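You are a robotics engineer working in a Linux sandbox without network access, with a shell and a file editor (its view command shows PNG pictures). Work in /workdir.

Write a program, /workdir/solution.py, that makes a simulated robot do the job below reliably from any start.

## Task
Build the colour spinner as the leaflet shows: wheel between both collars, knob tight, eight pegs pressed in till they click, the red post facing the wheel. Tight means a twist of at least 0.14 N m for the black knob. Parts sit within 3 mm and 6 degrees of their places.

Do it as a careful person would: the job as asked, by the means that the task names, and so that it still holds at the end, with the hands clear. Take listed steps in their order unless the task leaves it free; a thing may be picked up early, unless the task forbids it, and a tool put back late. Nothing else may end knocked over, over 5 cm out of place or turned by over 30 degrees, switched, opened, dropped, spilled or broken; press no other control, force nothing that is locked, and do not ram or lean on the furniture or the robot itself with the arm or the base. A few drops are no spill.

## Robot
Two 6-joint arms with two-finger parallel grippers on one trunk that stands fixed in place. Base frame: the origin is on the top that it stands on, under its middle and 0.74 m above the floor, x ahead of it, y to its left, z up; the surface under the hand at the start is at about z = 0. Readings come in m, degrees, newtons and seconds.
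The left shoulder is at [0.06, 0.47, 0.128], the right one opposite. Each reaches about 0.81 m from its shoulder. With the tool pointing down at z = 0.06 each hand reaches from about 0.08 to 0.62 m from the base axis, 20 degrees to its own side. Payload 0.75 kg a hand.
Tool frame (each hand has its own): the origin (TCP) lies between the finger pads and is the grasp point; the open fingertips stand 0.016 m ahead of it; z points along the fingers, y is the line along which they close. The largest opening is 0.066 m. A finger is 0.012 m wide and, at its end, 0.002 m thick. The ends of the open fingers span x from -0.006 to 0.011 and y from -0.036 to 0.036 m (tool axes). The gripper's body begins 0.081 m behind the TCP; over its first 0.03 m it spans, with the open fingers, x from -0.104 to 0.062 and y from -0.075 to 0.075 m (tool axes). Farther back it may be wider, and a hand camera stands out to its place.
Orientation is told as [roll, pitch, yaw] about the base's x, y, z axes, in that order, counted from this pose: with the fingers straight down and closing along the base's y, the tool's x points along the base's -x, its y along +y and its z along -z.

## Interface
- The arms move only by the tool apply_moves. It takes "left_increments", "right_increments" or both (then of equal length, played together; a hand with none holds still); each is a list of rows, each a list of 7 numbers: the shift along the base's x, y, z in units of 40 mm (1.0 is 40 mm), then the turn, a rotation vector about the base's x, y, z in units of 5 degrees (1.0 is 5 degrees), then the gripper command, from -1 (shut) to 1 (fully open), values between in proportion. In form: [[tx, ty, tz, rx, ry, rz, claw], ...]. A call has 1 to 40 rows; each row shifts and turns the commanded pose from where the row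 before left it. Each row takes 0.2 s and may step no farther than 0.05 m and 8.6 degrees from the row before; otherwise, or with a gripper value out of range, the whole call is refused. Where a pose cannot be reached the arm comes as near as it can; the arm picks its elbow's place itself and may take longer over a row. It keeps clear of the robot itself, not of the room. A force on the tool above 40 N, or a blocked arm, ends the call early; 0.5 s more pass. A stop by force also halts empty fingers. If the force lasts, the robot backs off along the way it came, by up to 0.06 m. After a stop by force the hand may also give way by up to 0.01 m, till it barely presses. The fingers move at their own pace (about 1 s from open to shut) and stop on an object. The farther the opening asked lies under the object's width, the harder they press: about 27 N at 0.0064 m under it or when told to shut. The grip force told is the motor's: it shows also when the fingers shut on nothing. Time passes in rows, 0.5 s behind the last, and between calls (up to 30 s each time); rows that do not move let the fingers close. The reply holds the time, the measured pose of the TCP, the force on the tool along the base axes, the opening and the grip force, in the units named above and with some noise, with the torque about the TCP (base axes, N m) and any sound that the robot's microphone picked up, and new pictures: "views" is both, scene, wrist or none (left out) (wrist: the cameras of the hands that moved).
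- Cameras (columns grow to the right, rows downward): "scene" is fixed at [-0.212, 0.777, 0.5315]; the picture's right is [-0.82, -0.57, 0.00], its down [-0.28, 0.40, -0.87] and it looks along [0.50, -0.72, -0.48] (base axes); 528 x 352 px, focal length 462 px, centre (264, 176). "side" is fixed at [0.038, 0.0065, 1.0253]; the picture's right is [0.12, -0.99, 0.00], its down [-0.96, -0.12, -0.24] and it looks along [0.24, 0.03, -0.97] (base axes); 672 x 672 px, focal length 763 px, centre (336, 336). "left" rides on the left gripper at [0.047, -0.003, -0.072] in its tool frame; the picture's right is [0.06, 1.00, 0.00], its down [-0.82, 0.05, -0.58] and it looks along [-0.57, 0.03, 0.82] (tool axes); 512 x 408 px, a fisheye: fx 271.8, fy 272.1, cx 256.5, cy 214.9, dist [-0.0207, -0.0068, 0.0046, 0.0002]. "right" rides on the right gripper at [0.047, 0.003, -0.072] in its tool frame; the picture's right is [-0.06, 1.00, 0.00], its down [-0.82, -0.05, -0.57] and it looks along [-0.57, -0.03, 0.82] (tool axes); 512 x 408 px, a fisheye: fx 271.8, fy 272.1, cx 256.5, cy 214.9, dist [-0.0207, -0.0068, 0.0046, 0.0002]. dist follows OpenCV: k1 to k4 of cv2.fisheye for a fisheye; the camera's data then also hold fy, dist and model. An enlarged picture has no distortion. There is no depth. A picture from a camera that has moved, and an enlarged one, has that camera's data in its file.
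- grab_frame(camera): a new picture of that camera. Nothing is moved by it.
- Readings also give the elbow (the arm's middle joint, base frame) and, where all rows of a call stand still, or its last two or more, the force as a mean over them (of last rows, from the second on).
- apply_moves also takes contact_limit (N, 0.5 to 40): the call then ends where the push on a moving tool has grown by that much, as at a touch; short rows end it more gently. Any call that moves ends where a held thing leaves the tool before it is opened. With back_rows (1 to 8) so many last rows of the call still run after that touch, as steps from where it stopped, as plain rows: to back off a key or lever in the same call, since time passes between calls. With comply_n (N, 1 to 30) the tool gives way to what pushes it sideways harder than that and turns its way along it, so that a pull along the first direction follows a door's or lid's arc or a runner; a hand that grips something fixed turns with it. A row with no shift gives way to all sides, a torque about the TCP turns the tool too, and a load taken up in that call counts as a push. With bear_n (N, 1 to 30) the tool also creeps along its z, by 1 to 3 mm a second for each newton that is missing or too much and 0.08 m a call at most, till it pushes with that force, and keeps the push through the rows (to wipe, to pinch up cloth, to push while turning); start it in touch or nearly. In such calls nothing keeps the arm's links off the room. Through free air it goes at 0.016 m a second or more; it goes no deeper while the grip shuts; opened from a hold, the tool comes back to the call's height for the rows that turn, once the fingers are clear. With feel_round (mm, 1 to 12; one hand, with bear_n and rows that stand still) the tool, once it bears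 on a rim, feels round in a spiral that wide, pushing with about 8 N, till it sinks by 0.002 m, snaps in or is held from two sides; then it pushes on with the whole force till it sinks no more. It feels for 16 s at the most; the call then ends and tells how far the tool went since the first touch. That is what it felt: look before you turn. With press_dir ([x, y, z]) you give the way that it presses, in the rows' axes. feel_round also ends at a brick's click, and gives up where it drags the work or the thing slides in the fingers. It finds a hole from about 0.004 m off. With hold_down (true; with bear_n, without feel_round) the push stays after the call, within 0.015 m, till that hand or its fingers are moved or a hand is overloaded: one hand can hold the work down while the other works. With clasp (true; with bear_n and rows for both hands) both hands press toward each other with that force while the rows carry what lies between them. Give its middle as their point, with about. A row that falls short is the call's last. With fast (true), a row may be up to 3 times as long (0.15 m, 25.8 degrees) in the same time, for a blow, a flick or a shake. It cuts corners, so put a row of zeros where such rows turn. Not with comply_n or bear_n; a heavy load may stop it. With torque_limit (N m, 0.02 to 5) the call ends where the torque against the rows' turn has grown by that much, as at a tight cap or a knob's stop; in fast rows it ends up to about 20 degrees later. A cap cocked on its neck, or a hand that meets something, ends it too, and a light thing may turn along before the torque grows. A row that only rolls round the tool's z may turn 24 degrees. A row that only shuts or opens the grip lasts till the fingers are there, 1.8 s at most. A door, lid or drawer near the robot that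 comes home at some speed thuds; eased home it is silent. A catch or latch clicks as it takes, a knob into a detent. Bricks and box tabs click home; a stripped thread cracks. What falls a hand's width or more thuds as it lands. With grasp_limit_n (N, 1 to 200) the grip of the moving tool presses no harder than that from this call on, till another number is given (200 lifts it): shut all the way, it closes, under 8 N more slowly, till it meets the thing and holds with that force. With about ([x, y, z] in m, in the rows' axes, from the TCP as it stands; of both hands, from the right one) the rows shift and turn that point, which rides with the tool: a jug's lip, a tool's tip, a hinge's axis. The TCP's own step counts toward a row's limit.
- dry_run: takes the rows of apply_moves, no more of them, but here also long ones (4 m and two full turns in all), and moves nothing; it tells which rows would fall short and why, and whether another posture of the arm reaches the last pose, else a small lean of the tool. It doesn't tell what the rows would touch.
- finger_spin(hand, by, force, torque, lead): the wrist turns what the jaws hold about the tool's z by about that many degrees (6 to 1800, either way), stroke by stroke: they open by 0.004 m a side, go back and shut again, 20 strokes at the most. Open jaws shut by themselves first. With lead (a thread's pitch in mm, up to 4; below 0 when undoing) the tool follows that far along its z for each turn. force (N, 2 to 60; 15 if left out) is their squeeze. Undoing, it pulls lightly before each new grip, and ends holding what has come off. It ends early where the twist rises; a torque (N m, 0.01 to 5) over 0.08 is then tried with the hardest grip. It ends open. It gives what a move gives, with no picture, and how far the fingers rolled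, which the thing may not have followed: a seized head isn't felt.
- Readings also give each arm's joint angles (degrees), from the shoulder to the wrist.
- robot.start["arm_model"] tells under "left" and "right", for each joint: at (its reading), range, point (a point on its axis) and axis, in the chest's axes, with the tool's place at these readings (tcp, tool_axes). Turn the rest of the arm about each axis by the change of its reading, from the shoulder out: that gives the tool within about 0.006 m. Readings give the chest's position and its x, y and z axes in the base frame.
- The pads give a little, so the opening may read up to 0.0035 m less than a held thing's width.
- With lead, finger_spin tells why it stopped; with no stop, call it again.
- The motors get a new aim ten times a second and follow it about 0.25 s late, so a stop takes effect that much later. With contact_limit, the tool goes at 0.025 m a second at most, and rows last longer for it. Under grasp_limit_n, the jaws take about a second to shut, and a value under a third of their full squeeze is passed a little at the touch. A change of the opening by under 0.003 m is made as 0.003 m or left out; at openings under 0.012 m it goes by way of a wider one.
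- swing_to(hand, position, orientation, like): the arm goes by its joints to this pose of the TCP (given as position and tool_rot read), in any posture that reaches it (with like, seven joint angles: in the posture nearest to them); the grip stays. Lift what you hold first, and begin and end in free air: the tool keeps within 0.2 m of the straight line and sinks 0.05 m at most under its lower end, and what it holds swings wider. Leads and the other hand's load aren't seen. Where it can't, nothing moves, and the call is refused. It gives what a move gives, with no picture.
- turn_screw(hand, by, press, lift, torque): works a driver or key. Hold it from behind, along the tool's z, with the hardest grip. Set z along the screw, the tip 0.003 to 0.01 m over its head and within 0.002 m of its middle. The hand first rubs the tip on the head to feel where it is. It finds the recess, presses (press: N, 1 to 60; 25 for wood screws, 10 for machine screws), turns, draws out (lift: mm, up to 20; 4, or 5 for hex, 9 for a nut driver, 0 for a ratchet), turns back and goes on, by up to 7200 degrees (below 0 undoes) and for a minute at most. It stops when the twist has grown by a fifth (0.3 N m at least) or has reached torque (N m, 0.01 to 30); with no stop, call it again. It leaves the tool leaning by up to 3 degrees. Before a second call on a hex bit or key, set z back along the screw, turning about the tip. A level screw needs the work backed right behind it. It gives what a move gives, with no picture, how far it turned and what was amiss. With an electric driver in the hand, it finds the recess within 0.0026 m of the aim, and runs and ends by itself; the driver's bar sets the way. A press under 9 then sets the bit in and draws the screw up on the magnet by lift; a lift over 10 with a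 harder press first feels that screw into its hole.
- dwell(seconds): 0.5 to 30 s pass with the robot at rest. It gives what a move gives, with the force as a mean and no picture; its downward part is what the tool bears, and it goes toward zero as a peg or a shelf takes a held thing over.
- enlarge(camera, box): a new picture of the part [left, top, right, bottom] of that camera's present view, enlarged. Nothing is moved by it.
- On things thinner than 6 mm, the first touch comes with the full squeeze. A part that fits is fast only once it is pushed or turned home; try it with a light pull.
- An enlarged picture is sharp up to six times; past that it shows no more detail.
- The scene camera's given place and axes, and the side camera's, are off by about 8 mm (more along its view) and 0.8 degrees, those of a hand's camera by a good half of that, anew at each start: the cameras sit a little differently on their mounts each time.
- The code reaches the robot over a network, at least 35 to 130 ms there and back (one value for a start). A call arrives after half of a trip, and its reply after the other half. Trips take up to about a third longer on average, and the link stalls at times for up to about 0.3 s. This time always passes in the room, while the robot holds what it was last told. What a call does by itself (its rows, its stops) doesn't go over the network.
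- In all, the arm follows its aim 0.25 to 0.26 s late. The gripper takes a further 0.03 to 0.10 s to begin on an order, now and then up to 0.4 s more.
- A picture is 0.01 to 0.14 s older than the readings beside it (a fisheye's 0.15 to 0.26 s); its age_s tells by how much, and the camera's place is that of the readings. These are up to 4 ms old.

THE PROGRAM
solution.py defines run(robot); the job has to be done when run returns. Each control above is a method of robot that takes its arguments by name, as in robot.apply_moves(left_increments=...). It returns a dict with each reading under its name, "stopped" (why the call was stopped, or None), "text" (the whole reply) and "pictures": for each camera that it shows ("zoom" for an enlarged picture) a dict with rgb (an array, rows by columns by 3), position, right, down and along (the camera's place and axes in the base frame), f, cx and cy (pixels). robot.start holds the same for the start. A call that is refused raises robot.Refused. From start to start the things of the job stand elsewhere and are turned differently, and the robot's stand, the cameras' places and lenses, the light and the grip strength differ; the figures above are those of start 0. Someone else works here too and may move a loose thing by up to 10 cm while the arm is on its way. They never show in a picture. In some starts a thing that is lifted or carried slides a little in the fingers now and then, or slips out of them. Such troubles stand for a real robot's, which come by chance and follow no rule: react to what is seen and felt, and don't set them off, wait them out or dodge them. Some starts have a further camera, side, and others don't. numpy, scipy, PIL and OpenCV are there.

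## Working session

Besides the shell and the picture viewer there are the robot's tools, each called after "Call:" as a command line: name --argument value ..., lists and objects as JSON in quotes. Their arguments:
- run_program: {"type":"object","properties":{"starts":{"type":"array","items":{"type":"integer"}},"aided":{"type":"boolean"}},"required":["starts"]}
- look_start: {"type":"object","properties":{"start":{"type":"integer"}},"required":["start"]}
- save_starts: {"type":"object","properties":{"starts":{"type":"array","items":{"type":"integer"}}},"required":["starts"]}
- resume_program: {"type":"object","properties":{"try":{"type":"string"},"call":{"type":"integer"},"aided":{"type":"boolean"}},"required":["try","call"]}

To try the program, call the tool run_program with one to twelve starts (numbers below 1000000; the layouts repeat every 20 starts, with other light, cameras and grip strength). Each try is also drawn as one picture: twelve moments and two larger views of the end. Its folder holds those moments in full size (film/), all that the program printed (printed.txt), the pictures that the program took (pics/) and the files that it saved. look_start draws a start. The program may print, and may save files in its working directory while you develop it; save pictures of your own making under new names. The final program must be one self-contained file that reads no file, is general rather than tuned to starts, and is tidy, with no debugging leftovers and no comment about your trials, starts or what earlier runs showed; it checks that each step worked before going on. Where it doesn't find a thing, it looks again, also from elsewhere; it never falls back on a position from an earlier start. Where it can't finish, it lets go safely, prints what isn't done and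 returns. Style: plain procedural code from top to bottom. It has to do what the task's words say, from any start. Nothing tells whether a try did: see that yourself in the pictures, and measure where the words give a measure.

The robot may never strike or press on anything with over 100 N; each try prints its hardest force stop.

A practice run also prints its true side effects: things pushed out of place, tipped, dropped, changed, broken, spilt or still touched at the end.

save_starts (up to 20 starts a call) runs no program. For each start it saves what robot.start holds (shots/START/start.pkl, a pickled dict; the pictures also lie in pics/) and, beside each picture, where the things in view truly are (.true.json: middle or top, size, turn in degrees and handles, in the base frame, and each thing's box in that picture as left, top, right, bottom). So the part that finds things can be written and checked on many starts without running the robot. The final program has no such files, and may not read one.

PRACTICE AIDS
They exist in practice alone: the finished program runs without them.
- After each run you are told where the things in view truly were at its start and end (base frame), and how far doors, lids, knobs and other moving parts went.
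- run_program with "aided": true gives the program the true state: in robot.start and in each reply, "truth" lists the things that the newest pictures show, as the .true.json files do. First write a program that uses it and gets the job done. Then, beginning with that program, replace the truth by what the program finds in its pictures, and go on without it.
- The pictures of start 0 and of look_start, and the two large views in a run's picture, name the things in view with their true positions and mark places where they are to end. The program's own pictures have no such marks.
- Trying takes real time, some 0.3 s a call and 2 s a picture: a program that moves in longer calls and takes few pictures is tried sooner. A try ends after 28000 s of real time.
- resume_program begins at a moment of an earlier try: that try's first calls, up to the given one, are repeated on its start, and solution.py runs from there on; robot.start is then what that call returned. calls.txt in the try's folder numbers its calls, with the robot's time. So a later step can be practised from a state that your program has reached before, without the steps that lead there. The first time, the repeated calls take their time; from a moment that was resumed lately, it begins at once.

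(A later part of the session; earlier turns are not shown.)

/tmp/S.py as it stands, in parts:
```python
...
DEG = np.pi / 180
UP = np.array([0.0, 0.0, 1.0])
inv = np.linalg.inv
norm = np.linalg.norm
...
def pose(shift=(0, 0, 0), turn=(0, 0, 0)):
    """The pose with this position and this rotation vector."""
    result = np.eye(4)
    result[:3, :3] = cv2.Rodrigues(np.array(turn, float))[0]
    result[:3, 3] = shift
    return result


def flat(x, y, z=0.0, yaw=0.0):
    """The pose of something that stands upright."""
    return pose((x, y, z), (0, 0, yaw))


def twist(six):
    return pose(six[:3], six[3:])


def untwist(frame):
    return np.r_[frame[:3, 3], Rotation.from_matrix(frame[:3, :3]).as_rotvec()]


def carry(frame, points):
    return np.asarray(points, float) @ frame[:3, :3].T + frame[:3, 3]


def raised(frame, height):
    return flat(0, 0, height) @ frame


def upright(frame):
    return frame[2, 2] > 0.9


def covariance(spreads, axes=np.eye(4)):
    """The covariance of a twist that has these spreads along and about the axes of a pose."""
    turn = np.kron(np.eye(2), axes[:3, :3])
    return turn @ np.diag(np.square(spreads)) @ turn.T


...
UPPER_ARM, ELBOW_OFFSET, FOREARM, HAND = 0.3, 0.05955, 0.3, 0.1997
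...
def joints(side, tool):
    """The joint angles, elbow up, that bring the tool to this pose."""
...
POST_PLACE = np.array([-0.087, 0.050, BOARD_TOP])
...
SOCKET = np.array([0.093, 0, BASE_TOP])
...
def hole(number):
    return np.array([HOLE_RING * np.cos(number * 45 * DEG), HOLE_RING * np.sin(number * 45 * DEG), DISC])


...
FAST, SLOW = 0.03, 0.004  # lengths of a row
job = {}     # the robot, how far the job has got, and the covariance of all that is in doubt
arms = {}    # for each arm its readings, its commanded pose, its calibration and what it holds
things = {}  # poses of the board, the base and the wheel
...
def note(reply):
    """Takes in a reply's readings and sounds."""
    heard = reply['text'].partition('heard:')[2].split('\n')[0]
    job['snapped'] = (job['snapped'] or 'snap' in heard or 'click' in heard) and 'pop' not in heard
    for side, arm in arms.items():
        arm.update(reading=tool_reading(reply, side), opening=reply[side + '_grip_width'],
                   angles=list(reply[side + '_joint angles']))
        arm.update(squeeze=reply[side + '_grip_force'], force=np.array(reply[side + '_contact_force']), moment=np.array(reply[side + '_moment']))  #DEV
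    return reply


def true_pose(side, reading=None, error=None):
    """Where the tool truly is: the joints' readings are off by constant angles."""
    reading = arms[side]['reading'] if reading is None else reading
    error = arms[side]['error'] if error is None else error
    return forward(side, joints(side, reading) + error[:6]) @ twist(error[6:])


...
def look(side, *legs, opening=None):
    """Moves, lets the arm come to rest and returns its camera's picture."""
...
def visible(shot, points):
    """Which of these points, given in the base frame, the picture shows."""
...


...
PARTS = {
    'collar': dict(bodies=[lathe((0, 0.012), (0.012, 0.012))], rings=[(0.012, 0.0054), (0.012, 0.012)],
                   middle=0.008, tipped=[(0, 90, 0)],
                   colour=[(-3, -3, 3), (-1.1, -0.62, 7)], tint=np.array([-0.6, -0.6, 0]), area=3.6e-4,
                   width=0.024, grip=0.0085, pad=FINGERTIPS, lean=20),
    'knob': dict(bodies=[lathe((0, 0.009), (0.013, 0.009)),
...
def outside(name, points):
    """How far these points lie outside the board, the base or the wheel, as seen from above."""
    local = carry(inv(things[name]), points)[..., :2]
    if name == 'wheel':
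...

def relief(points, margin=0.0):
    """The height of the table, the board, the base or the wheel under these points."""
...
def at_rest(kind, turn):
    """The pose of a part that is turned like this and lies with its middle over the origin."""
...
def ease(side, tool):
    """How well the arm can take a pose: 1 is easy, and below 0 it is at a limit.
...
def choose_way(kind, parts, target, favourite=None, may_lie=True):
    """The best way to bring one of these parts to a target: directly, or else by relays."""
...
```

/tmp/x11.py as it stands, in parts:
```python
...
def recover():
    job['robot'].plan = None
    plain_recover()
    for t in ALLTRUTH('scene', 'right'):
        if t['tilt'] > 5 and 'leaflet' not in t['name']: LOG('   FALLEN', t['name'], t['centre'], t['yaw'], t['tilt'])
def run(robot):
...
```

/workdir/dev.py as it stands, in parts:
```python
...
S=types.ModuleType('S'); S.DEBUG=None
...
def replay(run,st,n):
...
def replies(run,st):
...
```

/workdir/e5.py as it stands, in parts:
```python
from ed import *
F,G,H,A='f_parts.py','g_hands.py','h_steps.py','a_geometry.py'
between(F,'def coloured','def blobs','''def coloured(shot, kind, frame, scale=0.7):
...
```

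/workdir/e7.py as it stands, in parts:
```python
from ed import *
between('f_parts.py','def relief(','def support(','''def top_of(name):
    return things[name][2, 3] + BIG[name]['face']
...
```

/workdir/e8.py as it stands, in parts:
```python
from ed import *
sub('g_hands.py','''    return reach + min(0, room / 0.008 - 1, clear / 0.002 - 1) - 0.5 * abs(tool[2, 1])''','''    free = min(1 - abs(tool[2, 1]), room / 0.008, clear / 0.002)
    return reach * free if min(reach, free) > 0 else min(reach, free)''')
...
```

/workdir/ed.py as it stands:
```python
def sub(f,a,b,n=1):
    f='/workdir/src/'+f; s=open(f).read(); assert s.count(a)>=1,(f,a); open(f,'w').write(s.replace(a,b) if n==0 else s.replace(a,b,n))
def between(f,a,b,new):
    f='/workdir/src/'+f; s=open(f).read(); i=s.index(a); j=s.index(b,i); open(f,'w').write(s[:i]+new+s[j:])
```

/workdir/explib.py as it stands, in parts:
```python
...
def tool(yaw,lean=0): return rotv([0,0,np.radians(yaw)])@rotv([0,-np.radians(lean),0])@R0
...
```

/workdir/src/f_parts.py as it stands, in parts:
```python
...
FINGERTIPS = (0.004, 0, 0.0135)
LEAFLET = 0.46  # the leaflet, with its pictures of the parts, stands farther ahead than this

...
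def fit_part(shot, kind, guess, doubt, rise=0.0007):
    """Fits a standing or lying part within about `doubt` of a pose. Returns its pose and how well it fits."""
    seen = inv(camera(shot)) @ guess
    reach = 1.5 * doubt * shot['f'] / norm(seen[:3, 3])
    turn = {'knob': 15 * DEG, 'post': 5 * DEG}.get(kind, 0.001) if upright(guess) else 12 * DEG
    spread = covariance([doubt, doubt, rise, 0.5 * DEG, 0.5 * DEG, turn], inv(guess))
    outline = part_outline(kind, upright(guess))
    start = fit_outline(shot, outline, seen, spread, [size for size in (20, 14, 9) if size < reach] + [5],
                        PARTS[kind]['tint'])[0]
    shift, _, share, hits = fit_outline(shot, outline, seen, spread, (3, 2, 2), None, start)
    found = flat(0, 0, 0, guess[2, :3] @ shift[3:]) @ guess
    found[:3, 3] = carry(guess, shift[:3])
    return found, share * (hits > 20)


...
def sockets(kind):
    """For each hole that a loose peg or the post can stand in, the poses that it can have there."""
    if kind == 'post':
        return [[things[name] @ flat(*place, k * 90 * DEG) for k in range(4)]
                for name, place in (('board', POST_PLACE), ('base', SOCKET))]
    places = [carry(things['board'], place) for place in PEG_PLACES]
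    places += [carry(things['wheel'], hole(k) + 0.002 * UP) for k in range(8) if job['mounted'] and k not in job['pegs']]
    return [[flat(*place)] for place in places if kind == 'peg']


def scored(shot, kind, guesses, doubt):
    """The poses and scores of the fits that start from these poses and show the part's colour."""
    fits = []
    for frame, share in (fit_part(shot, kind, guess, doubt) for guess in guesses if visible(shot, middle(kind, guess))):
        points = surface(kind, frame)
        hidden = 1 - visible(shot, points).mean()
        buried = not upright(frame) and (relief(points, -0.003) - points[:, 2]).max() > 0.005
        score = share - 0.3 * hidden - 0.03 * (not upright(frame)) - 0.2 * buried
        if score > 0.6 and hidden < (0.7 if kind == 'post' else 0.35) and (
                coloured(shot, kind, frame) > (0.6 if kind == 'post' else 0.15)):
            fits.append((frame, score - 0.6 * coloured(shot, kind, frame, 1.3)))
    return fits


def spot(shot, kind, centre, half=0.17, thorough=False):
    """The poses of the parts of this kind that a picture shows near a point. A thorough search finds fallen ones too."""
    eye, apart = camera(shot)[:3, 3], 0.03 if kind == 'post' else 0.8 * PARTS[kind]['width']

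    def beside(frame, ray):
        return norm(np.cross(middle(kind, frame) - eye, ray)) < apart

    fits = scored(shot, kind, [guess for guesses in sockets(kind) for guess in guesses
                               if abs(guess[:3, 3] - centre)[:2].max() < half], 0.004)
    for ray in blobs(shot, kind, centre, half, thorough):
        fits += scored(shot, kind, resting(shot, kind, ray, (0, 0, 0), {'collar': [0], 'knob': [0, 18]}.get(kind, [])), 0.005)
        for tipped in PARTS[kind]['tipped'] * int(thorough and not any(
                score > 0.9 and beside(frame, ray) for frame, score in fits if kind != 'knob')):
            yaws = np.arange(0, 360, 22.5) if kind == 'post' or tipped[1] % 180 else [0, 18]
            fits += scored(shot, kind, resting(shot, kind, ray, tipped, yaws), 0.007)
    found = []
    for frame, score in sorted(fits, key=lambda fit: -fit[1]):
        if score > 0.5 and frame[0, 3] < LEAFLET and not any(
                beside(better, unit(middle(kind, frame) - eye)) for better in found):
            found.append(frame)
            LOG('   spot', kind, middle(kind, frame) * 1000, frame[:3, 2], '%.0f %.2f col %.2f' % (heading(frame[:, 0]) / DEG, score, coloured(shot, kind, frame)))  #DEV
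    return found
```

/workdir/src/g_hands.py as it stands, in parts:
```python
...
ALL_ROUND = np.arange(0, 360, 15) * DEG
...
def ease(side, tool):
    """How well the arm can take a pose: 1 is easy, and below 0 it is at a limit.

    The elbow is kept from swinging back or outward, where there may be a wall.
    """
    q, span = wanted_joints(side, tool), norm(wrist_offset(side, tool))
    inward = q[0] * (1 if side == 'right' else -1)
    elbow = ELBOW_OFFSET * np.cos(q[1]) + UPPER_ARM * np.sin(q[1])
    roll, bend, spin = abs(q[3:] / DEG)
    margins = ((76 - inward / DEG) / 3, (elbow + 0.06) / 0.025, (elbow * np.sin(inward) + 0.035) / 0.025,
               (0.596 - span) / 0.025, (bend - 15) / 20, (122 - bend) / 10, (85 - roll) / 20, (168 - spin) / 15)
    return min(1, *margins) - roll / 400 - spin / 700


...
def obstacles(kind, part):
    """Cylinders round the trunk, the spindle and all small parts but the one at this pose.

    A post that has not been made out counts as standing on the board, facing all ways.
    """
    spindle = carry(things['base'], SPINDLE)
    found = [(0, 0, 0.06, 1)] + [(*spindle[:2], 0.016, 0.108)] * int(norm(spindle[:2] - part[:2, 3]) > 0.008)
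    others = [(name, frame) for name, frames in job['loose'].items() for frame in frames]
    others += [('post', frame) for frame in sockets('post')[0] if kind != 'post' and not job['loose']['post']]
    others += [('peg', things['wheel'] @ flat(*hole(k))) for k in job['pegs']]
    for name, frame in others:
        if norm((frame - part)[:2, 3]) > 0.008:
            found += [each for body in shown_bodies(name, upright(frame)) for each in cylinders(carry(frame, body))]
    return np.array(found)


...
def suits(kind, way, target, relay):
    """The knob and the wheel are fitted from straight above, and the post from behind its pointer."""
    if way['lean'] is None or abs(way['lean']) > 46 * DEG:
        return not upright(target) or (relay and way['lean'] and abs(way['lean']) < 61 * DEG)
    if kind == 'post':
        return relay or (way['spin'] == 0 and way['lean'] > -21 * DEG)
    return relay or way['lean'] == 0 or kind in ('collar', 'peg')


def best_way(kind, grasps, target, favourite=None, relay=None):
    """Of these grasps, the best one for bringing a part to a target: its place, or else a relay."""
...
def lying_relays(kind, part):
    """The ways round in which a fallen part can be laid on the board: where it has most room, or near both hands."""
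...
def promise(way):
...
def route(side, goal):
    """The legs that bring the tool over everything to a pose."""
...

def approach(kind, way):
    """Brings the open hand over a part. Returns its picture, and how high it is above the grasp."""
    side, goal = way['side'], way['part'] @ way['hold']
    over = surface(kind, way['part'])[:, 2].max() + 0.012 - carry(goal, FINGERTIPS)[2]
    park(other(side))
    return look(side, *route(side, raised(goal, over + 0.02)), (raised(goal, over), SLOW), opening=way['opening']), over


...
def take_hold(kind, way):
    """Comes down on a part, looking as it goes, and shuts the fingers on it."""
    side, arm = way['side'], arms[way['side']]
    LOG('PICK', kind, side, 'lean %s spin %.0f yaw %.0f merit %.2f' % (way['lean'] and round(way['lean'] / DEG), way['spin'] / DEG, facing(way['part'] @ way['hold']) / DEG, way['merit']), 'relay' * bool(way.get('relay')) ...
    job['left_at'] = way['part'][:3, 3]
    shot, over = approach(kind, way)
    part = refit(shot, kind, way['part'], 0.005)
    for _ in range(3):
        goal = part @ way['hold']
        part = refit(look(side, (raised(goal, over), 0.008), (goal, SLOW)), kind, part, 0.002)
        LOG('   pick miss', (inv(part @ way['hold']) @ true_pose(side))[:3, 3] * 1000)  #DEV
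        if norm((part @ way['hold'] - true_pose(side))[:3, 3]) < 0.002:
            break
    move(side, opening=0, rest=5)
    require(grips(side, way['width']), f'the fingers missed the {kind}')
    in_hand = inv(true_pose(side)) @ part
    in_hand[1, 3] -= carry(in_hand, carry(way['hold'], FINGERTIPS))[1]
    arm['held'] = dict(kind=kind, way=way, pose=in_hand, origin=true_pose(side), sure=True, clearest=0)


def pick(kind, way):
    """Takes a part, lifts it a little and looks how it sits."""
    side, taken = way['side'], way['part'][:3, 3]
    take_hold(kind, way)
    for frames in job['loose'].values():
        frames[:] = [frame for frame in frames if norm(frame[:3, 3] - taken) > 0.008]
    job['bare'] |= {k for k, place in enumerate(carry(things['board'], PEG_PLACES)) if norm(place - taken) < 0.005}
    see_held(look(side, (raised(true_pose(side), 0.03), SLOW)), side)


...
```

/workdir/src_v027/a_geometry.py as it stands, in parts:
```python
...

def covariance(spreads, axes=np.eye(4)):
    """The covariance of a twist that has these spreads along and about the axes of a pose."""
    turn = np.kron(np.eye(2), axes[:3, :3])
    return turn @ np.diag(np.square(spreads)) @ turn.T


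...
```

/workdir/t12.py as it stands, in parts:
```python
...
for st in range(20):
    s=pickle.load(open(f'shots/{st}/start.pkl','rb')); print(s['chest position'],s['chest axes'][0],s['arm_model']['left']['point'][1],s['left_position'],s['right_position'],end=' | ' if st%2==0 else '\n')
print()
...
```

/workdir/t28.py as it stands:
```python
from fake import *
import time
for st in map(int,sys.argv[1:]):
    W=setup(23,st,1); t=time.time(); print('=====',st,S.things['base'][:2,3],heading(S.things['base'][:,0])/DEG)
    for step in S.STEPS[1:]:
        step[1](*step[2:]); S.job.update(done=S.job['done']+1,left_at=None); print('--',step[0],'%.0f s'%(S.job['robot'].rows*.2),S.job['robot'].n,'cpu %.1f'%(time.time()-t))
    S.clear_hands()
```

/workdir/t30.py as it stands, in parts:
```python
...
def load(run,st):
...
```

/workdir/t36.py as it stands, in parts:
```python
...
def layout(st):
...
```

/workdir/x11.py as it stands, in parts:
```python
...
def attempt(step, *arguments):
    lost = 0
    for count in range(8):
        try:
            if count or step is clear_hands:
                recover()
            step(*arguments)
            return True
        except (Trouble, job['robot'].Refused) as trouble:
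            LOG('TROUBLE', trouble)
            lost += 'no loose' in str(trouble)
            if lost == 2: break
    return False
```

View /workdir/v/a.png

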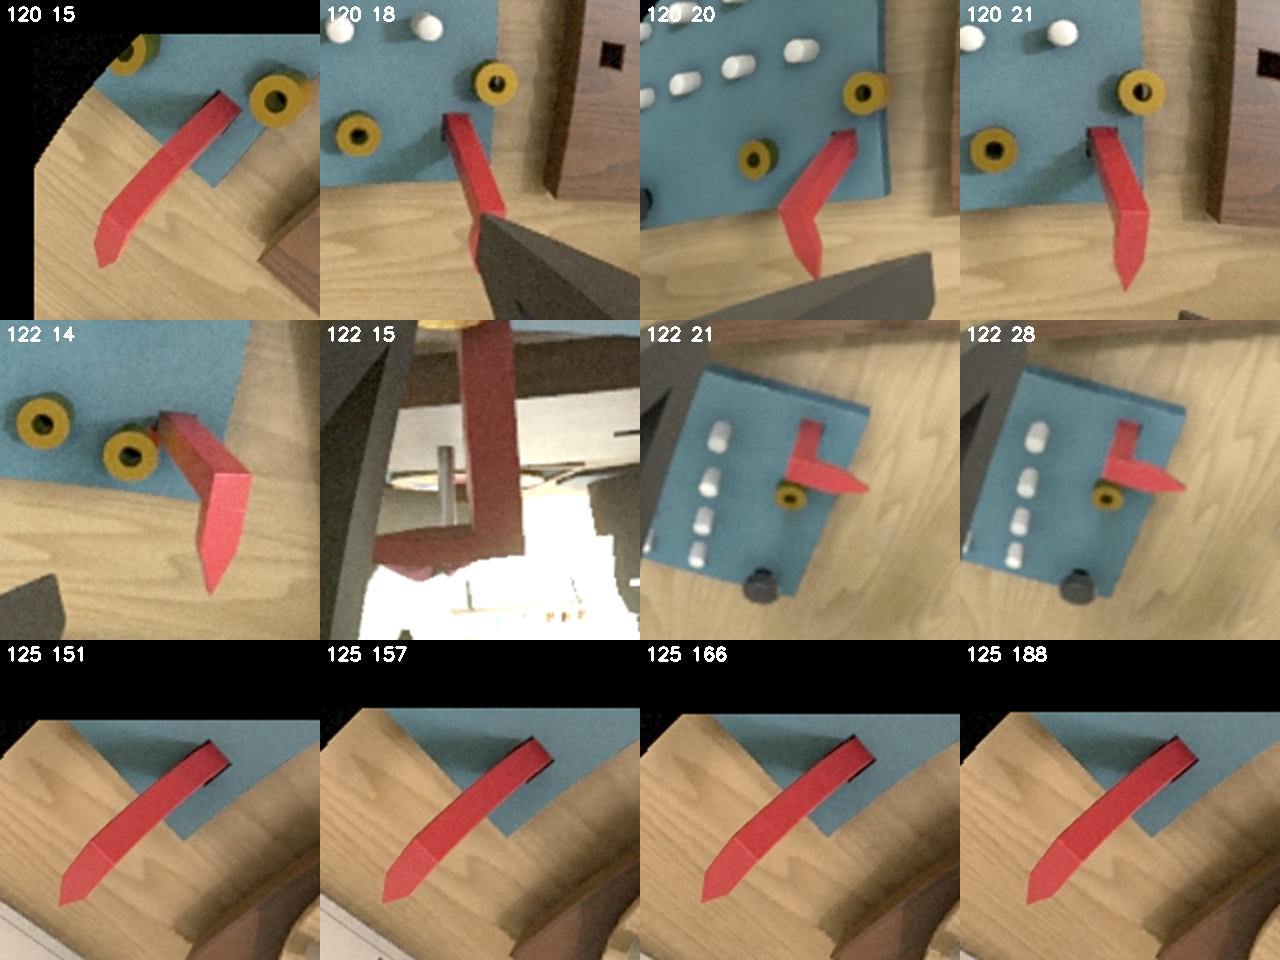

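```bash
cd /workdir && cat > e9.py <<'E'
from ed import *
between('f_parts.py','''    if kind == 'post':
        return [[things''','''    places = [carry''','''    if kind == 'post':
        ways = [flat(0, 0, 0, k * 90 * DEG) for k in range(4)]
        leans = [np.eye(4)] + [way @ pose((0.001, 0, 0), (0, POST_LEAN, 0)) @ inv(way) for way in ways]
        return [things['board'] @ flat(*POST_PLACE) @ lean @ way for lean in leans for way in ways] + [
            things['base'] @ flat(*SOCKET) @ way for way in ways]
''')
sub('f_parts.py','''    """For each hole that a loose peg or the post can stand in, the poses that it can have there."""''','''    """The poses that a loose peg or the post can have in a hole. In the board the post can also lean."""''')
sub('f_parts.py','''    return [[flat(*place)] for place in places if kind == 'peg']''','''    return [flat(*place) for place in places if kind == 'peg']''')
sub('f_parts.py','''[guess for guesses in sockets(kind) for guess in guesses
                               if abs(guess[:3, 3] - centre)[:2].max() < half], 0.004)''','''[guess for guess in sockets(kind) if abs(guess[:3, 3] - centre)[:2].max() < half], 0.004)''')
sub('g_hands.py',"sockets('post')[0]","sockets('post')[:4]")
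sub('f_parts.py','''LEAFLET =''','''POST_LEAN = 18 * DEG
LEAFLET =''')
sub('f_parts.py','''    spread = covariance([doubt, doubt, rise, 0.5 * DEG, 0.5 * DEG, turn], inv(guess))
''','''    leaning = upright(guess) and guess[2, 2] < 0.99
    spread = covariance([doubt, doubt, rise, *[(3 if leaning else 0.5) * DEG] * 2, turn], inv(guess))
''')
sub('f_parts.py','''    found = flat(0, 0, 0, guess[2, :3] @ shift[3:]) @ guess
''','''    found = guess @ twist(shift) if leaning else flat(0, 0, 0, guess[2, :3] @ shift[3:]) @ guess
''')
sub('f_parts.py','0.03 * (not upright(frame))','0.03 * (frame[2, 2] < 0.99)')
sub('g_hands.py','''def approach(kind, way):''','''def drawn_off(part, tool, height):
    """A tool's pose, shifted along the axis of a standing part, or straight up from a lying one."""
    return pose(height * (part[:3, 2] if upright(part) else UP)) @ tool


def approach(kind, way):''')
sub('g_hands.py','''    return look(side, *route(side, raised(goal, over + 0.02)), (raised(goal, over), SLOW), opening=way['opening']), over''','''    goal = drawn_off(way['part'], goal, over)
    return look(side, *route(side, raised(goal, 0.02)), (goal, SLOW), opening=way['opening']), over''')
sub('g_hands.py','(raised(goal, over), 0.008), (goal, SLOW)','(drawn_off(part, goal, over), 0.008), (goal, SLOW)')
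sub('g_hands.py','''look(side, (raised(true_pose(side), 0.03), SLOW))''','''look(side, (drawn_off(way['part'], true_pose(side), 0.03), SLOW))''')
E
python3 e9.py; cat > t55.py <<'E'
from fake import *
S.DEBUG=None
def go(run,st,rng,most):
    got=0
    for n in rng:
        S.LOG=lambda *a:0
        try: sh=replay(run,st,n)
        except Exception as e: continue
        if len(S.things)<3 or S.job['done']>12 and run==26: continue
        P=S.things['board']@flat(*POST_PLACE)
        if S.visible(sh,carry(P,(0,0,0.04))).all() and not any(a['held'] for a in S.arms.values()):
            out=[]; S.LOG=lambda *a:out.append(a)
            S.spot(sh,'post',P[:3,3],0.05); got+=1
            yield n,out
            if got==most: break
for st,rng in [(120,range(15,60)),(122,range(13,60)),(125,range(151,200))]:
    for n,out in go(27,st,rng,7): print(st,n,[o[2:] for o in out])
for st in (13,15,18,0,101,103,104,108,110,111,116):
    r=list(go(26,st,range(1,300),40)); print(st,len(r),'none',sum(not o for n,o in r),'lean',[(n,o[0][3:]) for n,o in r if o and o[0][3][2]<0.99])
E
python3 t55.py 2>&1 | head -40 | cut -c1-220
```

```text
120 15 [(array([358.13, -47.33,  49.4 ]), array([0.31, 0.01, 0.95]), '1 0.80 col 1.00')]
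120 16 [(array([355.87, -48.16,  49.28]), array([ 0.32, -0.01,  0.95]), '0 0.90 col 1.00')]
120 17 [(array([356.18, -48.4 ,  49.29]), array([ 0.32, -0.  ,  0.95]), '-0 0.88 col 1.00')]
120 18 [(array([350.98, -47.12,  49.02]), array([0.32, 0.02, 0.95]), '3 0.74 col 0.83')]
120 19 []
120 20 [(array([354.92, -46.6 ,  49.04]), array([ 0.33, -0.01,  0.94]), '-0 0.90 col 1.00')]
120 21 [(array([355.88, -45.19,  49.09]), array([0.32, 0.02, 0.95]), '0 0.86 col 0.98')]
122 14 [(array([331.32, -34.57,  50.5 ]), array([-0.06,  0.32,  0.94]), '2 0.87 col 0.81')]
122 15 []
122 16 []
122 17 []
122 18 []
122 21 [(array([332.51, -36.45,  50.82]), array([-0.07,  0.29,  0.95]), '1 0.91 col 1.00')]
122 28 [(array([332.11, -36.  ,  50.73]), array([-0.08,  0.29,  0.95]), '1 0.93 col 1.00')]
125 151 [(array([314.16, -51.83,  50.27]), array([ 0.31, -0.04,  0.95]), '-4 0.94 col 1.00')]
125 157 [(array([314.07, -51.84,  50.3 ]), array([ 0.31, -0.03,  0.95]), '-4 0.94 col 1.00')]
125 158 [(array([313.27, -50.48,  50.14]), array([ 0.31, -0.01,  0.95]), '-4 0.85 col 0.85')]
125 166 [(array([314.15, -52.54,  50.26]), array([ 0.31, -0.03,  0.95]), '-4 0.92 col 1.00')]
125 167 [(array([313.69, -50.94,  50.28]), array([ 0.31, -0.02,  0.95]), '-5 0.90 col 0.94')]
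125 169 []
125 188 [(array([313.25, -52.19,  50.28]), array([ 0.3 , -0.04,  0.95]), '-4 0.91 col 1.00')]
13 40 none 0 lean []
15 40 none 0 lean [(40, (array([0.02, 0.3 , 0.95]), '90 0.74 col 1.00'))]
18 28 none 0 lean []
0 40 none 0 lean [(47, (array([ 0.09, -0.29,  0.95]), '92 0.82 col 0.87')), (48, (array([ 0.09, -0.28,  0.96]), '4 0.71 col 0.68'))]
101 40 none 2 lean [(29, (array([-0.  ,  0.29,  0.96]), '91 0.76 col 1.00'))]
103 40 none 0 lean [(50, (array([-0.08,  0.27,  0.96]), '5 0.78 col 0.96'))]
104 40 none 7 lean [(30, (array([ 0.3 , -0.01,  0.95]), '-0 0.62 col 1.00')), (70, (array([ 0.3 , -0.03,  0.95]), '178 0.59 col 1.00')), (79, (array([ 0.29, -0.05,  0.96]), '2 0.66 col 1.00')), (81, (array([ 0.29, -0.05,
108 40 none 2 lean [(43, (array([0.01, 0.26, 0.97]), '-2 0.79 col 0.92'))]
110 35 none 0 lean []
111 40 none 1 lean []
116 40 none 1 lean []
```

```bash
cd /workdir && cat > e10.py <<'E'
from ed import *
sub('f_parts.py','''        score = share - 0.3 * hidden - 0.03 * (frame[2, 2] < 0.99) - 0.2 * buried''','''        score = share - 0.3 * hidden - 0.03 * (not upright(frame)) - 0.2 * buried - (0.1 + hidden) * leaning(frame)''')
sub('f_parts.py','''    leaning = upright(guess) and guess[2, 2] < 0.99
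''','')
sub('f_parts.py','(3 if leaning else','(3 if leaning(guess) else')
sub('f_parts.py','if leaning else flat','if leaning(guess) else flat')
sub('a_geometry.py','''def covariance(''','''def leaning(frame):
    return upright(frame) and frame[2, 2] < 0.99


def covariance(''')
E
python3 e10.py; python3 t55.py 2>&1 | head -40 | cut -c1-220; grep -a "spot post" runs/026_start104/log.txt | head -20
```

```text
120 15 [(array([358.13, -47.33,  49.4 ]), array([0.31, 0.01, 0.95]), '1 0.73 col 1.00')]
120 16 [(array([355.87, -48.16,  49.28]), array([ 0.32, -0.01,  0.95]), '0 0.83 col 1.00')]
120 17 [(array([356.18, -48.4 ,  49.29]), array([ 0.32, -0.  ,  0.95]), '-0 0.73 col 1.00')]
120 18 []
120 19 []
120 20 [(array([354.92, -46.6 ,  49.04]), array([ 0.33, -0.01,  0.94]), '-0 0.76 col 1.00')]
120 21 [(array([355.88, -45.19,  49.09]), array([0.32, 0.02, 0.95]), '0 0.79 col 0.98')]
122 14 [(array([331.32, -34.57,  50.5 ]), array([-0.06,  0.32,  0.94]), '2 0.80 col 0.81')]
122 15 []
122 16 []
122 17 []
122 18 []
122 21 [(array([332.51, -36.45,  50.82]), array([-0.07,  0.29,  0.95]), '1 0.84 col 1.00')]
122 28 [(array([332.11, -36.  ,  50.73]), array([-0.08,  0.29,  0.95]), '1 0.86 col 1.00')]
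125 151 [(array([314.16, -51.83,  50.27]), array([ 0.31, -0.04,  0.95]), '-4 0.87 col 1.00')]
125 157 [(array([314.07, -51.84,  50.3 ]), array([ 0.31, -0.03,  0.95]), '-4 0.87 col 1.00')]
125 158 [(array([313.27, -50.48,  50.14]), array([ 0.31, -0.01,  0.95]), '-4 0.71 col 0.85')]
125 166 [(array([314.15, -52.54,  50.26]), array([ 0.31, -0.03,  0.95]), '-4 0.85 col 1.00')]
125 167 [(array([313.69, -50.94,  50.28]), array([ 0.31, -0.02,  0.95]), '-5 0.83 col 0.94')]
125 169 []
125 188 [(array([313.25, -52.19,  50.28]), array([ 0.3 , -0.04,  0.95]), '-4 0.84 col 1.00')]
13 40 none 0 lean []
15 40 none 0 lean [(40, (array([0.02, 0.3 , 0.95]), '90 0.67 col 1.00'))]
18 28 none 0 lean []
0 40 none 0 lean []
101 40 none 2 lean [(29, (array([-0.  ,  0.29,  0.96]), '91 0.69 col 1.00'))]
103 40 none 0 lean []
104 40 none 13 lean []
108 40 none 2 lean []
110 35 none 0 lean []
111 40 none 1 lean []
116 40 none 1 lean []
   spot post [341.8 -49.3  51.5] [ 0. -0.  1.] 1 0.81 col 0.99
   spot post [344.  -47.7  51.7] [ 0. -0.  1.] 1 0.78 col 0.97
   spot post [343.6 -47.8  51.8] [ 0. -0.  1.] 1 0.82 col 1.00
   spot post [343.8 -47.9  51.9] [ 0. -0.  1.] 1 0.77 col 0.96
   spot post [344.  -48.1  52. ] [ 0. -0.  1.] 2 0.82 col 0.96
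   spot post [343.4 -48.   52.1] [ 0. -0.  1.] 2 0.84 col 0.89
   spot post [343.3 -48.4  52.1] [ 0. -0.  1.] 2 0.78 col 1.00
   spot post [343.3 -47.8  52.1] [ 0. -0.  1.] 2 0.78 col 0.92
   spot post [343.5 -48.1  52.1] [ 0. -0.  1.] 2 0.79 col 1.00
   spot post [343.6 -48.4  52.1] [ 0. -0.  1.] 2 0.73 col 1.00
   spot post [343.8 -48.5  52.1] [ 0. -0.  1.] 2 0.79 col 0.96
   spot post [343.7 -48.2  52.1] [ 0. -0.  1.] 2 0.75 col 0.99
```

```bash
cd /workdir && cat > e11.py <<'E'
from ed import *
between('g_hands.py','def lying_relays(','def promise(','''def lying_relays(kind, part):
    """The ways round in which a fallen part can be laid on a free spot: near the right hand, or between both."""
    around = obstacles(kind, part)
    spots = np.array([[x, y, 0] for x in np.arange(0.24, 0.43, 0.01) for y in np.arange(-0.2, 0.06, 0.01)])
    room = (norm(spots[:, None, :2] - around[:, :2], axis=2) - around[:, 2]).min(1)
    room = np.min([room, *(abs(outside(name, spots)) for name in things)], axis=0).clip(0, 0.04)
    places = [spots[np.argmax(room - 0.15 * norm(spots - handy, axis=1))] for handy in ((0.3, -0.15, 0), (0.3, 0.04, 0))]
    rest = at_rest(kind, untwist(part)[3:] if kind == 'post' else np.array(PARTS[kind]['tipped'][0]) * DEG)
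    return [('board', inv(things['board']) @ flat(*place[:2], relief(place), yaw) @ rest)
            for place in places for yaw in ALL_ROUND[::2]]


''')
E
python3 e11.py; cat >> t52.py <<'E'
        if w['relay']: print('     relay at',((S.things[w['relay'][0]]@w['relay'][1])[:3,3]*1000).round(), [((S.things[a]@p)[:3,3]*1000).round() for a,p in S.lying_relays(k,p)[::12]])
E
(time python3 t52.py 0 1 2 3 4 > /tmp/a.txt 2>&1 & python3 t52.py 5 6 7 8 9 > /tmp/b.txt 2>&1;  wait) 2>&1 | tail -3; cat /tmp/a.txt /tmp/b.txt | cut -c1-220 | head -30
```

```text
real	0m32.928s
user	0m32.940s
sys	0m0.104s
0 120 63 collar [313. -29.  21.] [0. 0. 1.] loose {'collar': 1, 'knob': 1, 'peg': 8, 'post': 0} take left 45 -0.32 | ---0.3 1.6s
1 127 34 collar [332. -95.  21.] [0. 0. 1.] loose {'collar': 1, 'knob': 1, 'peg': 8, 'post': 1} take right 20 0.99 | r 35/0.8 det 0.0  0.6s
2 120 99 knob [320.  -8.  16.] [ 0.55 -0.69  0.47] loose {'collar': 0, 'knob': 1, 'peg': 8, 'post': 0} take left 80 0.30 | l 80/0.3 det 0.2 R board lying 20.2s
     relay at [334.  50.  32.] [array([ 314., -150.,   21.]), array([334.,  50.,  32.])]
4 120 255 peg [214.   9.   6.] [0.72 0.69 0.  ] loose {'collar': 0, 'knob': 0, 'peg': 2, 'post': 0} take left -95 0.11 | r 95/0.0 det 0.6 R board lying 3.0s
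     relay at [ 292. -150.   20.] [array([ 292., -150.,   20.]), array([252., -70.,  20.])]
4 120 255 peg [321.  -4.   7.] [ 0.7  -0.71  0.  ] loose {'collar': 0, 'knob': 0, 'peg': 2, 'post': 0} take left 105 0.16 | l 105/0.2 det 0.6 R board lying 2.9s
     relay at [256. -63.  20.] [array([ 292., -150.,   20.]), array([252., -70.,  20.])]
5 121 199 peg [196. -16.   6.] [-0.96  0.3   0.  ] loose {'collar': 0, 'knob': 0, 'peg': 1, 'post': 1} take None | ---9.0 0.5s
6 122 186 peg [340.   1.   7.] [-0.95 -0.31  0.  ] loose {'collar': 0, 'knob': 0, 'peg': 2, 'post': 0} take left None 0.17 | ---0.5 3.1s
     relay at [366.  17.   6.] [array([ 292., -150.,   21.]), array([362.,  10.,   6.])]
7 127 178 peg [236.  87.  63.] [0. 0. 1.] loose {'collar': 0, 'knob': 0, 'peg': 1, 'post': 0} take left 0.0 0.99 | r 20/1.0 det 0.0  0.6s
8 127 212 post [354. -78.  21.] [ 0.09 -1.    0.  ] loose {'collar': 1, 'knob': 1, 'peg': 0, 'post': 1} take left 135 -0.06 | r 120/-0.1 det 0.2 R board lying 4.1s
     relay at [ 278. -119.   21.] [array([ 297., -112.,   21.]), array([287., -22.,  21.])]
9 132 189 post [ 394. -110.    7.] [ 0.15 -0.99  0.  ] loose {'collar': 0, 'knob': 0, 'peg': 0, 'post': 1} take right -90 0.92 | r -45/0.4 det 0.1 R board up 0.2s
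     relay at [334. -54.  14.] [array([ 294., -112.,   21.]), array([294., -32.,  21.])]
```

```bash
cd /workdir && (python3 t28.py 1 > /tmp/a.txt 2>&1 & python3 t36.py > /tmp/b.txt 2>&1; wait); tail -8 /tmp/a.txt | cut -c1-200; head -24 /tmp/b.txt | cut -c1-230
```

```text
   putting 0.96
SNAP [0. 0.]
-- peg 8 530 s 211 cpu 6.9
PICK post left lean 30 spin 0 yaw 1 merit 0.74  [0. 0. 1.]
   putting 0.74
  POST 8 [ 3.51  7.39 -9.91] [0 0 0]
  POST 14 [  6.22  12.98 -17.08] [0 0 0]
-- the red post 576 s 227 cpu 7.2
fingers right [ 4.94  2.63 -5.07] 1.0
0 [0.29 0.14]  -93 r r35/0.7 l0/1.0 r35/0.7 r25/0.8R r20/0.8 r20/0.9 r20/0.8 r20/0.9 r20/0.9 r20/0.9 r20/0.9 r20/1.0 r10/0.8
1 [0.25 0.13]   11 r r25/0.8 l0/1.0 r25/0.8 r15/1.0R r10/1.0 r10/1.0 r10/1.0 r15/1.0 r15/1.0 r15/1.0 r15/1.0 r15/1.0 r0/0.8R
2 [0.32 0.13] -157 r r35/0.7 l0/0.8 r35/0.7 r25/0.8R r20/0.8 r20/0.9 r20/0.8 r20/0.9 r20/0.9 r20/0.9 r20/0.9 r20/1.0 r0/0.8R
3 [0.29 0.13] -104 r r35/0.7 l0/1.0 r35/0.7 r25/0.8R r15/0.9 r15/0.9 r15/0.9 r15/1.0 r15/1.0 r15/1.0 r15/1.0 r15/1.0 r10/0.8
4 [0.25 0.14]   21 r r25/0.8 l0/1.0 r25/0.8 r15/1.0R r10/1.0 r10/1.0 r10/1.0 r15/1.0 r15/1.0 r15/1.0 r15/1.0 r15/1.0 r0/0.8R
5 [0.28 0.11]  175 r r25/0.8 l0/-0.0 r25/0.8 r15/0.9R r10/1.0 r10/1.0 r10/1.0 r10/1.0 r15/1.0 r15/1.0 r15/1.0 r15/1.0 l-20/0.8
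6 [0.24 0.12]  156 r r25/0.8 l0/1.0 r25/0.8 r15/1.0R r10/1.0 r10/1.0 r10/1.0 r15/1.0 r15/1.0 r15/1.0 r15/1.0 r15/1.0 r0/0.8R
7 [0.27 0.13]  -87 r r30/0.8 l0/1.0 r30/0.8 r20/0.9R r15/0.9 r15/0.9 r15/0.9 r15/1.0 r15/1.0 r15/1.0 r15/1.0 r15/1.0 r10/0.8
8 [0.31 0.12] -171 r r30/0.8 l0/1.0 r30/0.8 r20/0.9R r15/0.9 r15/0.9 r15/1.0 r15/1.0 r15/1.0 r15/1.0 r15/1.0 r15/1.0 r0/0.8R
9 [0.31 0.13]  173 r r35/0.7 l0/1.0 r35/0.7 r25/0.8R r15/0.9 r15/0.9 r15/1.0 r15/1.0 r15/1.0 r15/1.0 r15/1.0 r15/1.0 r0/0.8R
10 [0.26 0.03]  -93 r r10/1.0 l0/1.0 r10/1.0 r0/0.5 r15/0.8 r0/1.0 r5/1.0 r10/1.0 r10/1.0 r10/1.0 r10/1.0 r15/1.0 r0/0.8
11 [0.29 0.14]  159 r r30/0.8 l0/1.0 r30/0.8 r20/0.9R r15/0.9 r15/0.9 r15/1.0 r15/1.0 r15/1.0 r15/1.0 r15/1.0 r15/1.0 r0/0.8R
12 [0.3  0.14]  -88 r r35/0.7 l0/1.0 r40/0.7 r25/0.8R r20/0.8 r20/0.8 r20/0.8 r20/0.9 r20/0.9 r20/0.9 r20/0.9 r20/1.0 r15/0.8
13 [0.29 0.12]  -92 r r30/0.7 l0/1.0 r30/0.8 r20/0.9R r15/0.9 r15/0.9 r15/1.0 r15/1.0 r15/1.0 r15/1.0 r15/1.0 r15/1.0 r5/0.8
14 [0.26 0.03] -166 r r10/1.0 l0/1.0 r15/0.9 r0/0.7 r15/0.8 r0/1.0 r5/1.0 r10/1.0 r10/1.0 r10/1.0 r10/1.0 r15/1.0 r-10/0.8
15 [0.29 0.13]  -96 r r35/0.7 l0/1.0 r35/0.7 r25/0.8R r15/0.9 r15/0.9 r15/1.0 r15/1.0 r15/1.0 r15/1.0 r15/1.0 r15/1.0 r10/0.8
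16 [0.25 0.11]  -86 r r25/0.8 l0/1.0 r25/0.8 r15/1.0R r10/1.0 r10/1.0 r10/1.0 r15/1.0 r15/1.0 r15/1.0 r15/1.0 r15/1.0 r0/0.8
17 [0.29 0.13]   72 r r25/0.8 l0/1.0 r25/0.8 r15/1.0R r10/1.0 r10/1.0 r10/1.0 r15/1.0 r15/1.0 r15/1.0 r15/1.0 r15/1.0 l-20/0.4
18 [0.33 0.15]  -92 r r40/0.7 l0/1.0 r40/0.7 r35/0.7R r25/0.8 r25/0.8 r25/0.8 r25/0.8 r25/0.8 r25/0.8 r25/0.8 r25/0.9 r15/0.8
19 [0.31 0.13]    8 r r30/0.8 l0/0.9 r30/0.8 r20/0.9R r15/0.9 r15/0.9 r15/1.0 r15/1.0 r15/1.0 r15/1.0 r15/1.0 r15/1.0 r0/0.8R
```

```bash
cd /workdir && cat t36.py | cut -c1-220; cat > t56.py <<'E'
from fake import *
import t36
S.LOG=lambda *a:0
for st in range(20):
    B,A,Wh,L=t36.layout(st); S.things.update(board=B,base=A,wheel=Wh); S.job.update(loose=L,mounted=False,pegs=[],bare=set())
    w=S.choose_way('wheel',[Wh],A@S.WHEEL_SEAT); tool=Wh@w['hold']; q=joints('left',tool); elbow = ELBOW_OFFSET * np.cos(q[1]) + UPPER_ARM * np.sin(q[1])
    print(st,(Wh[:3,3]*1000).round(),'%.2f'%w['merit'],'q',(q/DEG).round(),'elbow %.3f %.3f'%(elbow,-elbow*np.sin(q[0])),'ease %.2f %.2f'%(S.ease('left',tool),S.ease('left',raised(tool,0.12-tool[2,3]))))
E
python3 t56.py | head -22 | cut -c1-200
```

```text
# planning feasibility on all layouts, also with the base moved
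from fake import *
import json,time
W=setup(23,1,5)
for a in S.arms.values(): a['error']=np.zeros(12)
def layout(st):
    T={}
    for f in glob.glob(f'shots/{st}/pics/*.true.json'):
        for t in json.load(open(f))['things']: T.setdefault(t['name'],{})[tuple(t['centre'])]=t
    if len(T)<7 or any(n not in T for n in ('peg board','red marker post','black knob','colour wheel','spindle base')) or len(T.get('brass collar',[]))<2:
        for d in sorted(glob.glob(f'runs/*_start{st}/replies.pkl'))[-1:]:
            for r in replies(int(d[5:8]),st)[:12]:
                for t in r[4].get('truth') or []:
                    if t['name'] not in T or t['name']=='brass collar' and len(T[t['name']])<2: T.setdefault(t['name'],{})[tuple(t['centre'])]=t
    g=lambda n: list(T[n].values())
    b=g('peg board')[0]; B=flat(*b['centre'][:2],0,b['yaw']*DEG)
    p=g('red marker post')[0]
    if norm(carry(B,POST_PLACE)[:2]-p['centre'][:2])>0.02: B=B@flat(0,0,0,np.pi)
    b=g('spindle base')[0]; w=g('colour wheel')[0]
    return B,flat(*b['centre'][:2],0,b['yaw']*DEG),flat(*w['centre'][:2],TRAY_FLOOR),dict(post=[flat(*carry(B,POST_PLACE),p['yaw']*DEG)],knob=[flat(*g('black knob')[0]['centre'][:2],BOARD_TOP)],collar=[flat(*c['centre'][
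def plan(st,shift=(0,0),pegs=True):
    B,A,Wh,L=layout(st); A=flat(*shift)@A; S.things.update(board=B,base=A,wheel=Wh); S.job.update(loose=L,mounted=False,pegs=[],bare=set()); out=[]
    def go(kind,anchor,place,fav=None):
        parts=[Wh] if kind=='wheel' else sorted(L[kind],key=lambda f:norm(f[:3,3]-SHOULDER['right']))
        w=S.choose_way(kind,parts,S.things[anchor]@place,fav); out.append((kind,w))
        if kind!='wheel' and 'part' in w:
            L[kind][:]=[f for f in L[kind] if f is not w['part']]
            S.job['bare']|={k for k in range(8) if norm(carry(B,PEG_PLACES[k])-w['part'][:3,3])<.005}
    go('collar','base',S.COLLAR_SEAT); go('wheel','base',S.WHEEL_SEAT); S.job['mounted']=True; S.things['wheel']=flat(*(A@S.WHEEL_SEAT)[:3,3])
    go('collar','wheel',S.TOP_COLLAR_SEAT); go('knob','wheel',S.KNOB_SEAT)
    side=S.peg_side(); c=S.things['wheel'][:3,3]
    for k in range(8):
        S.things['wheel']=flat(*c,heading(SHOULDER[side]-c)+k*45*DEG); go('peg','wheel',flat(*hole(-k%8)),side); S.job['pegs'].append(-k%8)
    go('post','base',S.POST_SEAT)
    return side,out
def fmt(w): return '--' if w['merit']<-0.1 else '%s%.0f/%.1f%s'%(w['side'][0],w['lean']/DEG,w['merit'],'R'*bool(w['relay']))
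if __name__=='__main__':
  for st in range(20):
    try: side,out=plan(st)
    except KeyError as e: print(st,'no',e); continue
    pass; print(st,S.things['base'][:2,3],'%4.0f'%(heading(S.things['base'][:,0])/DEG),side[0],*[fmt(w) for k,w in out],flush=True)
fingers right [ 4.94  2.63 -5.07] 1.0
0 [321. 407.   6.] 0.99 q [-14.  -3. 134.   0.  50.   1.] elbow 0.042 0.010 ease 1.00 1.00
1 [322. 410.   6.] 1.00 q [-13.  -3. 134.  -0.  50.   2.] elbow 0.042 0.009 ease 1.00 1.00
2 [290. 415.   6.] 0.80 q [-13.  -9. 140.  -0.  49.   2.] elbow 0.012 0.003 ease 1.00 0.80
3 [303. 407.   6.] 0.99 q [-15.  -6. 137.  -0.  49.   0.] elbow 0.026 0.006 ease 1.00 1.00
4 [299. 394.   6.] 0.99 q [-18.  -6. 137.   0.  49.  -3.] elbow 0.025 0.008 ease 1.00 1.00
5 [270. 413.   6.] -0.01 q [-15. -13. 143.   0.  49.  -0.] elbow -0.007 -0.002 ease 1.00 -0.01
6 [307. 433.   6.] 0.99 q [ -9.  -7. 137.  -0.  49.   6.] elbow 0.024 0.004 ease 0.99 0.99
7 [311. 392.   6.] 1.00 q [-17.  -4. 135.   0.  50.  -2.] elbow 0.036 0.011 ease 1.00 1.00
8 [314. 360.   6.] 0.99 q [-23.  -2. 132.  -0.  50.   7.] elbow 0.049 0.019 ease 0.99 0.99
9 [341. 408.   6.] 1.00 q [-12.  -0. 130.  -0.  50.   3.] elbow 0.058 0.013 ease 1.00 1.00
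10 [305. 306.   6.] 0.99 q [-34.   1. 128.   0.  51.  -4.] elbow 0.064 0.036 ease 0.99 0.99
11 [296. 415.   6.] 1.00 q [-13.  -8. 139.  -0.  49.   2.] elbow 0.017 0.004 ease 1.00 1.00
12 [331. 412.   6.] 0.99 q [-12.  -2. 132.   0.  50.   3.] elbow 0.049 0.010 ease 1.00 1.00
13 [317. 397.   6.] 0.99 q [-16.  -4. 134.   0.  50.  -1.] elbow 0.040 0.011 ease 1.00 1.00
14 [286. 311.   6.] 0.99 q [-35.  -2. 132.   0.  50.  -5.] elbow 0.048 0.028 ease 0.99 0.99
15 [309. 418.   6.] 1.00 q [-12.  -6. 136.  -0.  49.   3.] elbow 0.029 0.006 ease 1.00 1.00
16 [307. 386.   6.] 0.99 q [-19.  -5. 135.   0.  50.  -4.] elbow 0.035 0.011 ease 0.99 0.99
17 [319. 412.   6.] 0.99 q [-13.  -4. 134.  -0.  50.   2.] elbow 0.039 0.008 ease 1.00 1.00
18 [334. 410.   6.] 1.00 q [-12.  -1. 131.  -0.  50.   3.] elbow 0.052 0.011 ease 1.00 1.00
19 [289. 399.   6.] 0.93 q [-17.  -8. 139.   0.  49.  -2.] elbow 0.015 0.004 ease 1.00 0.93
```

```bash
cd /workdir && cat > t57.py <<'E'
from dev import *
import os
rows=[]
for d in sorted(glob.glob('runs/02[0-7]_start*/replies.pkl')):
    run=int(d[5:8]); st=int(d.split('start')[1].split('/')[0])
    for r in replies(run,st):
        R=r[4]
        for side in ('left','right'):
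            if side+'_elbow' in R: rows.append((run,st,r[0],side,R[side+'_elbow'],R[side+'_joint angles'][1],R.get('stopped')))
for side in ('left','right'):
    a=[r for r in rows if r[3]==side]
    print(side,'back'); seen=set()
    for r in sorted(a,key=lambda r:r[4][0]):
        if r[:2] not in seen: print('  ',r); seen.add(r[:2])
        if len(seen)==6: break
    print(side,'out'); seen=set()
    for r in sorted(a,key=lambda r:-abs(r[4][1])):
        if r[:2] not in seen: print('  ',r); seen.add(r[:2])
        if len(seen)==4: break
import pickle
s=pickle.load(open('shots/5/start.pkl','rb')); print([ (j['at'],j['range']) for j in s['arm_model']['left']['joints']] if 'joints' in s['arm_model']['left'] else s['arm_model']['left'])
E
python3 t57.py | head -30 | cut -c1-260
```

```text
left back
   (24, 18, 84, 'left', [-0.125, 0.4709, 0.3719], -48.4, None)
   (24, 15, 456, 'left', [-0.1211, 0.4699, 0.3741], -47.6, None)
   (24, 13, 470, 'left', [-0.1189, 0.4721, 0.3761], -46.9, None)
   (24, 5, 32, 'left', [-0.083, 0.479, 0.398], -39.2, None)
   (24, 19, 30, 'left', [-0.0499, 0.4762, 0.413], -32.3, None)
   (23, 5, 7, 'left', [-0.0418, 0.4918, 0.4159], -31.1, None)
left out
   (23, 5, 8, 'left', [-0.0319, 0.5129, 0.417], -30.6, None)
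   (24, 19, 8, 'left', [-0.008, 0.5079, 0.424], -25.9, None)
   (26, 102, 9, 'left', [-0.019, 0.505, 0.422], -27.6, None)
   (25, 2, 8, 'left', [-0.0189, 0.5049, 0.4221], -27.6, None)
right back
   (24, 13, 466, 'right', [-0.124, -0.4731, 0.372], -48.3, None)
   (24, 18, 157, 'right', [-0.1231, -0.468, 0.3731], -47.9, None)
   (26, 102, 375, 'right', [-0.1221, -0.4701, 0.3739], -47.7, None)
   (24, 15, 453, 'right', [-0.1201, -0.4721, 0.3751], -47.3, None)
   (23, 10, 1, 'right', [0.003, -0.4978, 0.4271], -23.2, None)
   (25, 10, 1, 'right', [0.003, -0.4978, 0.4271], -23.2, None)
right out
   (26, 102, 381, 'right', [-0.0799, -0.5232, 0.395], -40.5, None)
   (23, 10, 1, 'right', [0.003, -0.4978, 0.4271], -23.2, None)
   (25, 10, 1, 'right', [0.003, -0.4978, 0.4271], -23.2, None)
   (27, 127, 377, 'right', [0.0481, -0.4959, 0.4329], -16.5, None)
{'at': [55.81, 38.19, 0.0, 34.88, 0.07, 108.29, 55.25], 'range': [[-175.0, 175.0], [-104.0, 70.0], [0.0, 0.0], [2.0, 178.0], [-175.0, 175.0], [-105.0, 126.0], [-175.0, 175.0]], 'point': [[0.06, 0.47, -0.048], [0.06, 0.47, 0.0], [0.06, 0.47, 0.0], [0.1905, 0.27
```

Call:
look_start --start 5

```text
clock: 0.0
left_position: [0.3492, 0.0443, 0.2146]
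left_tool_rot: [1.1, 0.8, -0.5]
left_contact_force: [-0.3, -0.8, 0.1]
left_moment: [0.01, -0.01, -0.01]
left_grip_width: 0.066
left_grip_force: 0.1
left_joint angles: [55.8, 38.2, 0.0, 34.9, 0.1, 108.3, 55.3]
left_elbow: [0.1899, 0.2781, 0.3271]
right_position: [0.2937, -0.1969, 0.303]
right_tool_rot: [-0.6, 0.8, 0.4]
right_contact_force: [-0.2, 0.2, -0.8]
right_moment: [-0.01, 0.0, 0.03]
right_grip_width: 0.066
right_grip_force: 0.2
right_joint angles: [49.3, 2.6, 0.0, 72.4, 0.2, 106.1, 49.0]
right_elbow: [0.1079, -0.414, 0.425]
chest position: [-0.0, 0.0002, 0.128]
chest axes: [[1.0, 0.0004, 0.0], [-0.0004, 1.0, 0.0], [0.0, 0.0, 1.0]]
pictures: runs/028_start5/pics/000_scene.png, runs/028_start5/pics/000_right.png, runs/028_start5/pics/000_left.png, runs/028_start5/pics/000_side.png
```

```bash
cd /workdir && sed -i 's/(elbow + 0.06) \/ 0.025/(elbow + 0.11) \/ 0.025/' src/g_hands.py && sed -i "s/t\['tilt'\] > 5/t.get('tilt', 0) > 5/; s/t\['yaw'\], t\['tilt'\])/t.get('yaw'), t['tilt'])/; s/lost == 2/lost == 1/" x11.py && python3 t56.py | sed -n 7p && ./build.sh x11.py
```

```text
5 [270. 413.   6.] 0.77 q [-15. -13. 143.   0.  49.  -0.] elbow -0.007 -0.002 ease 1.00 0.77
```

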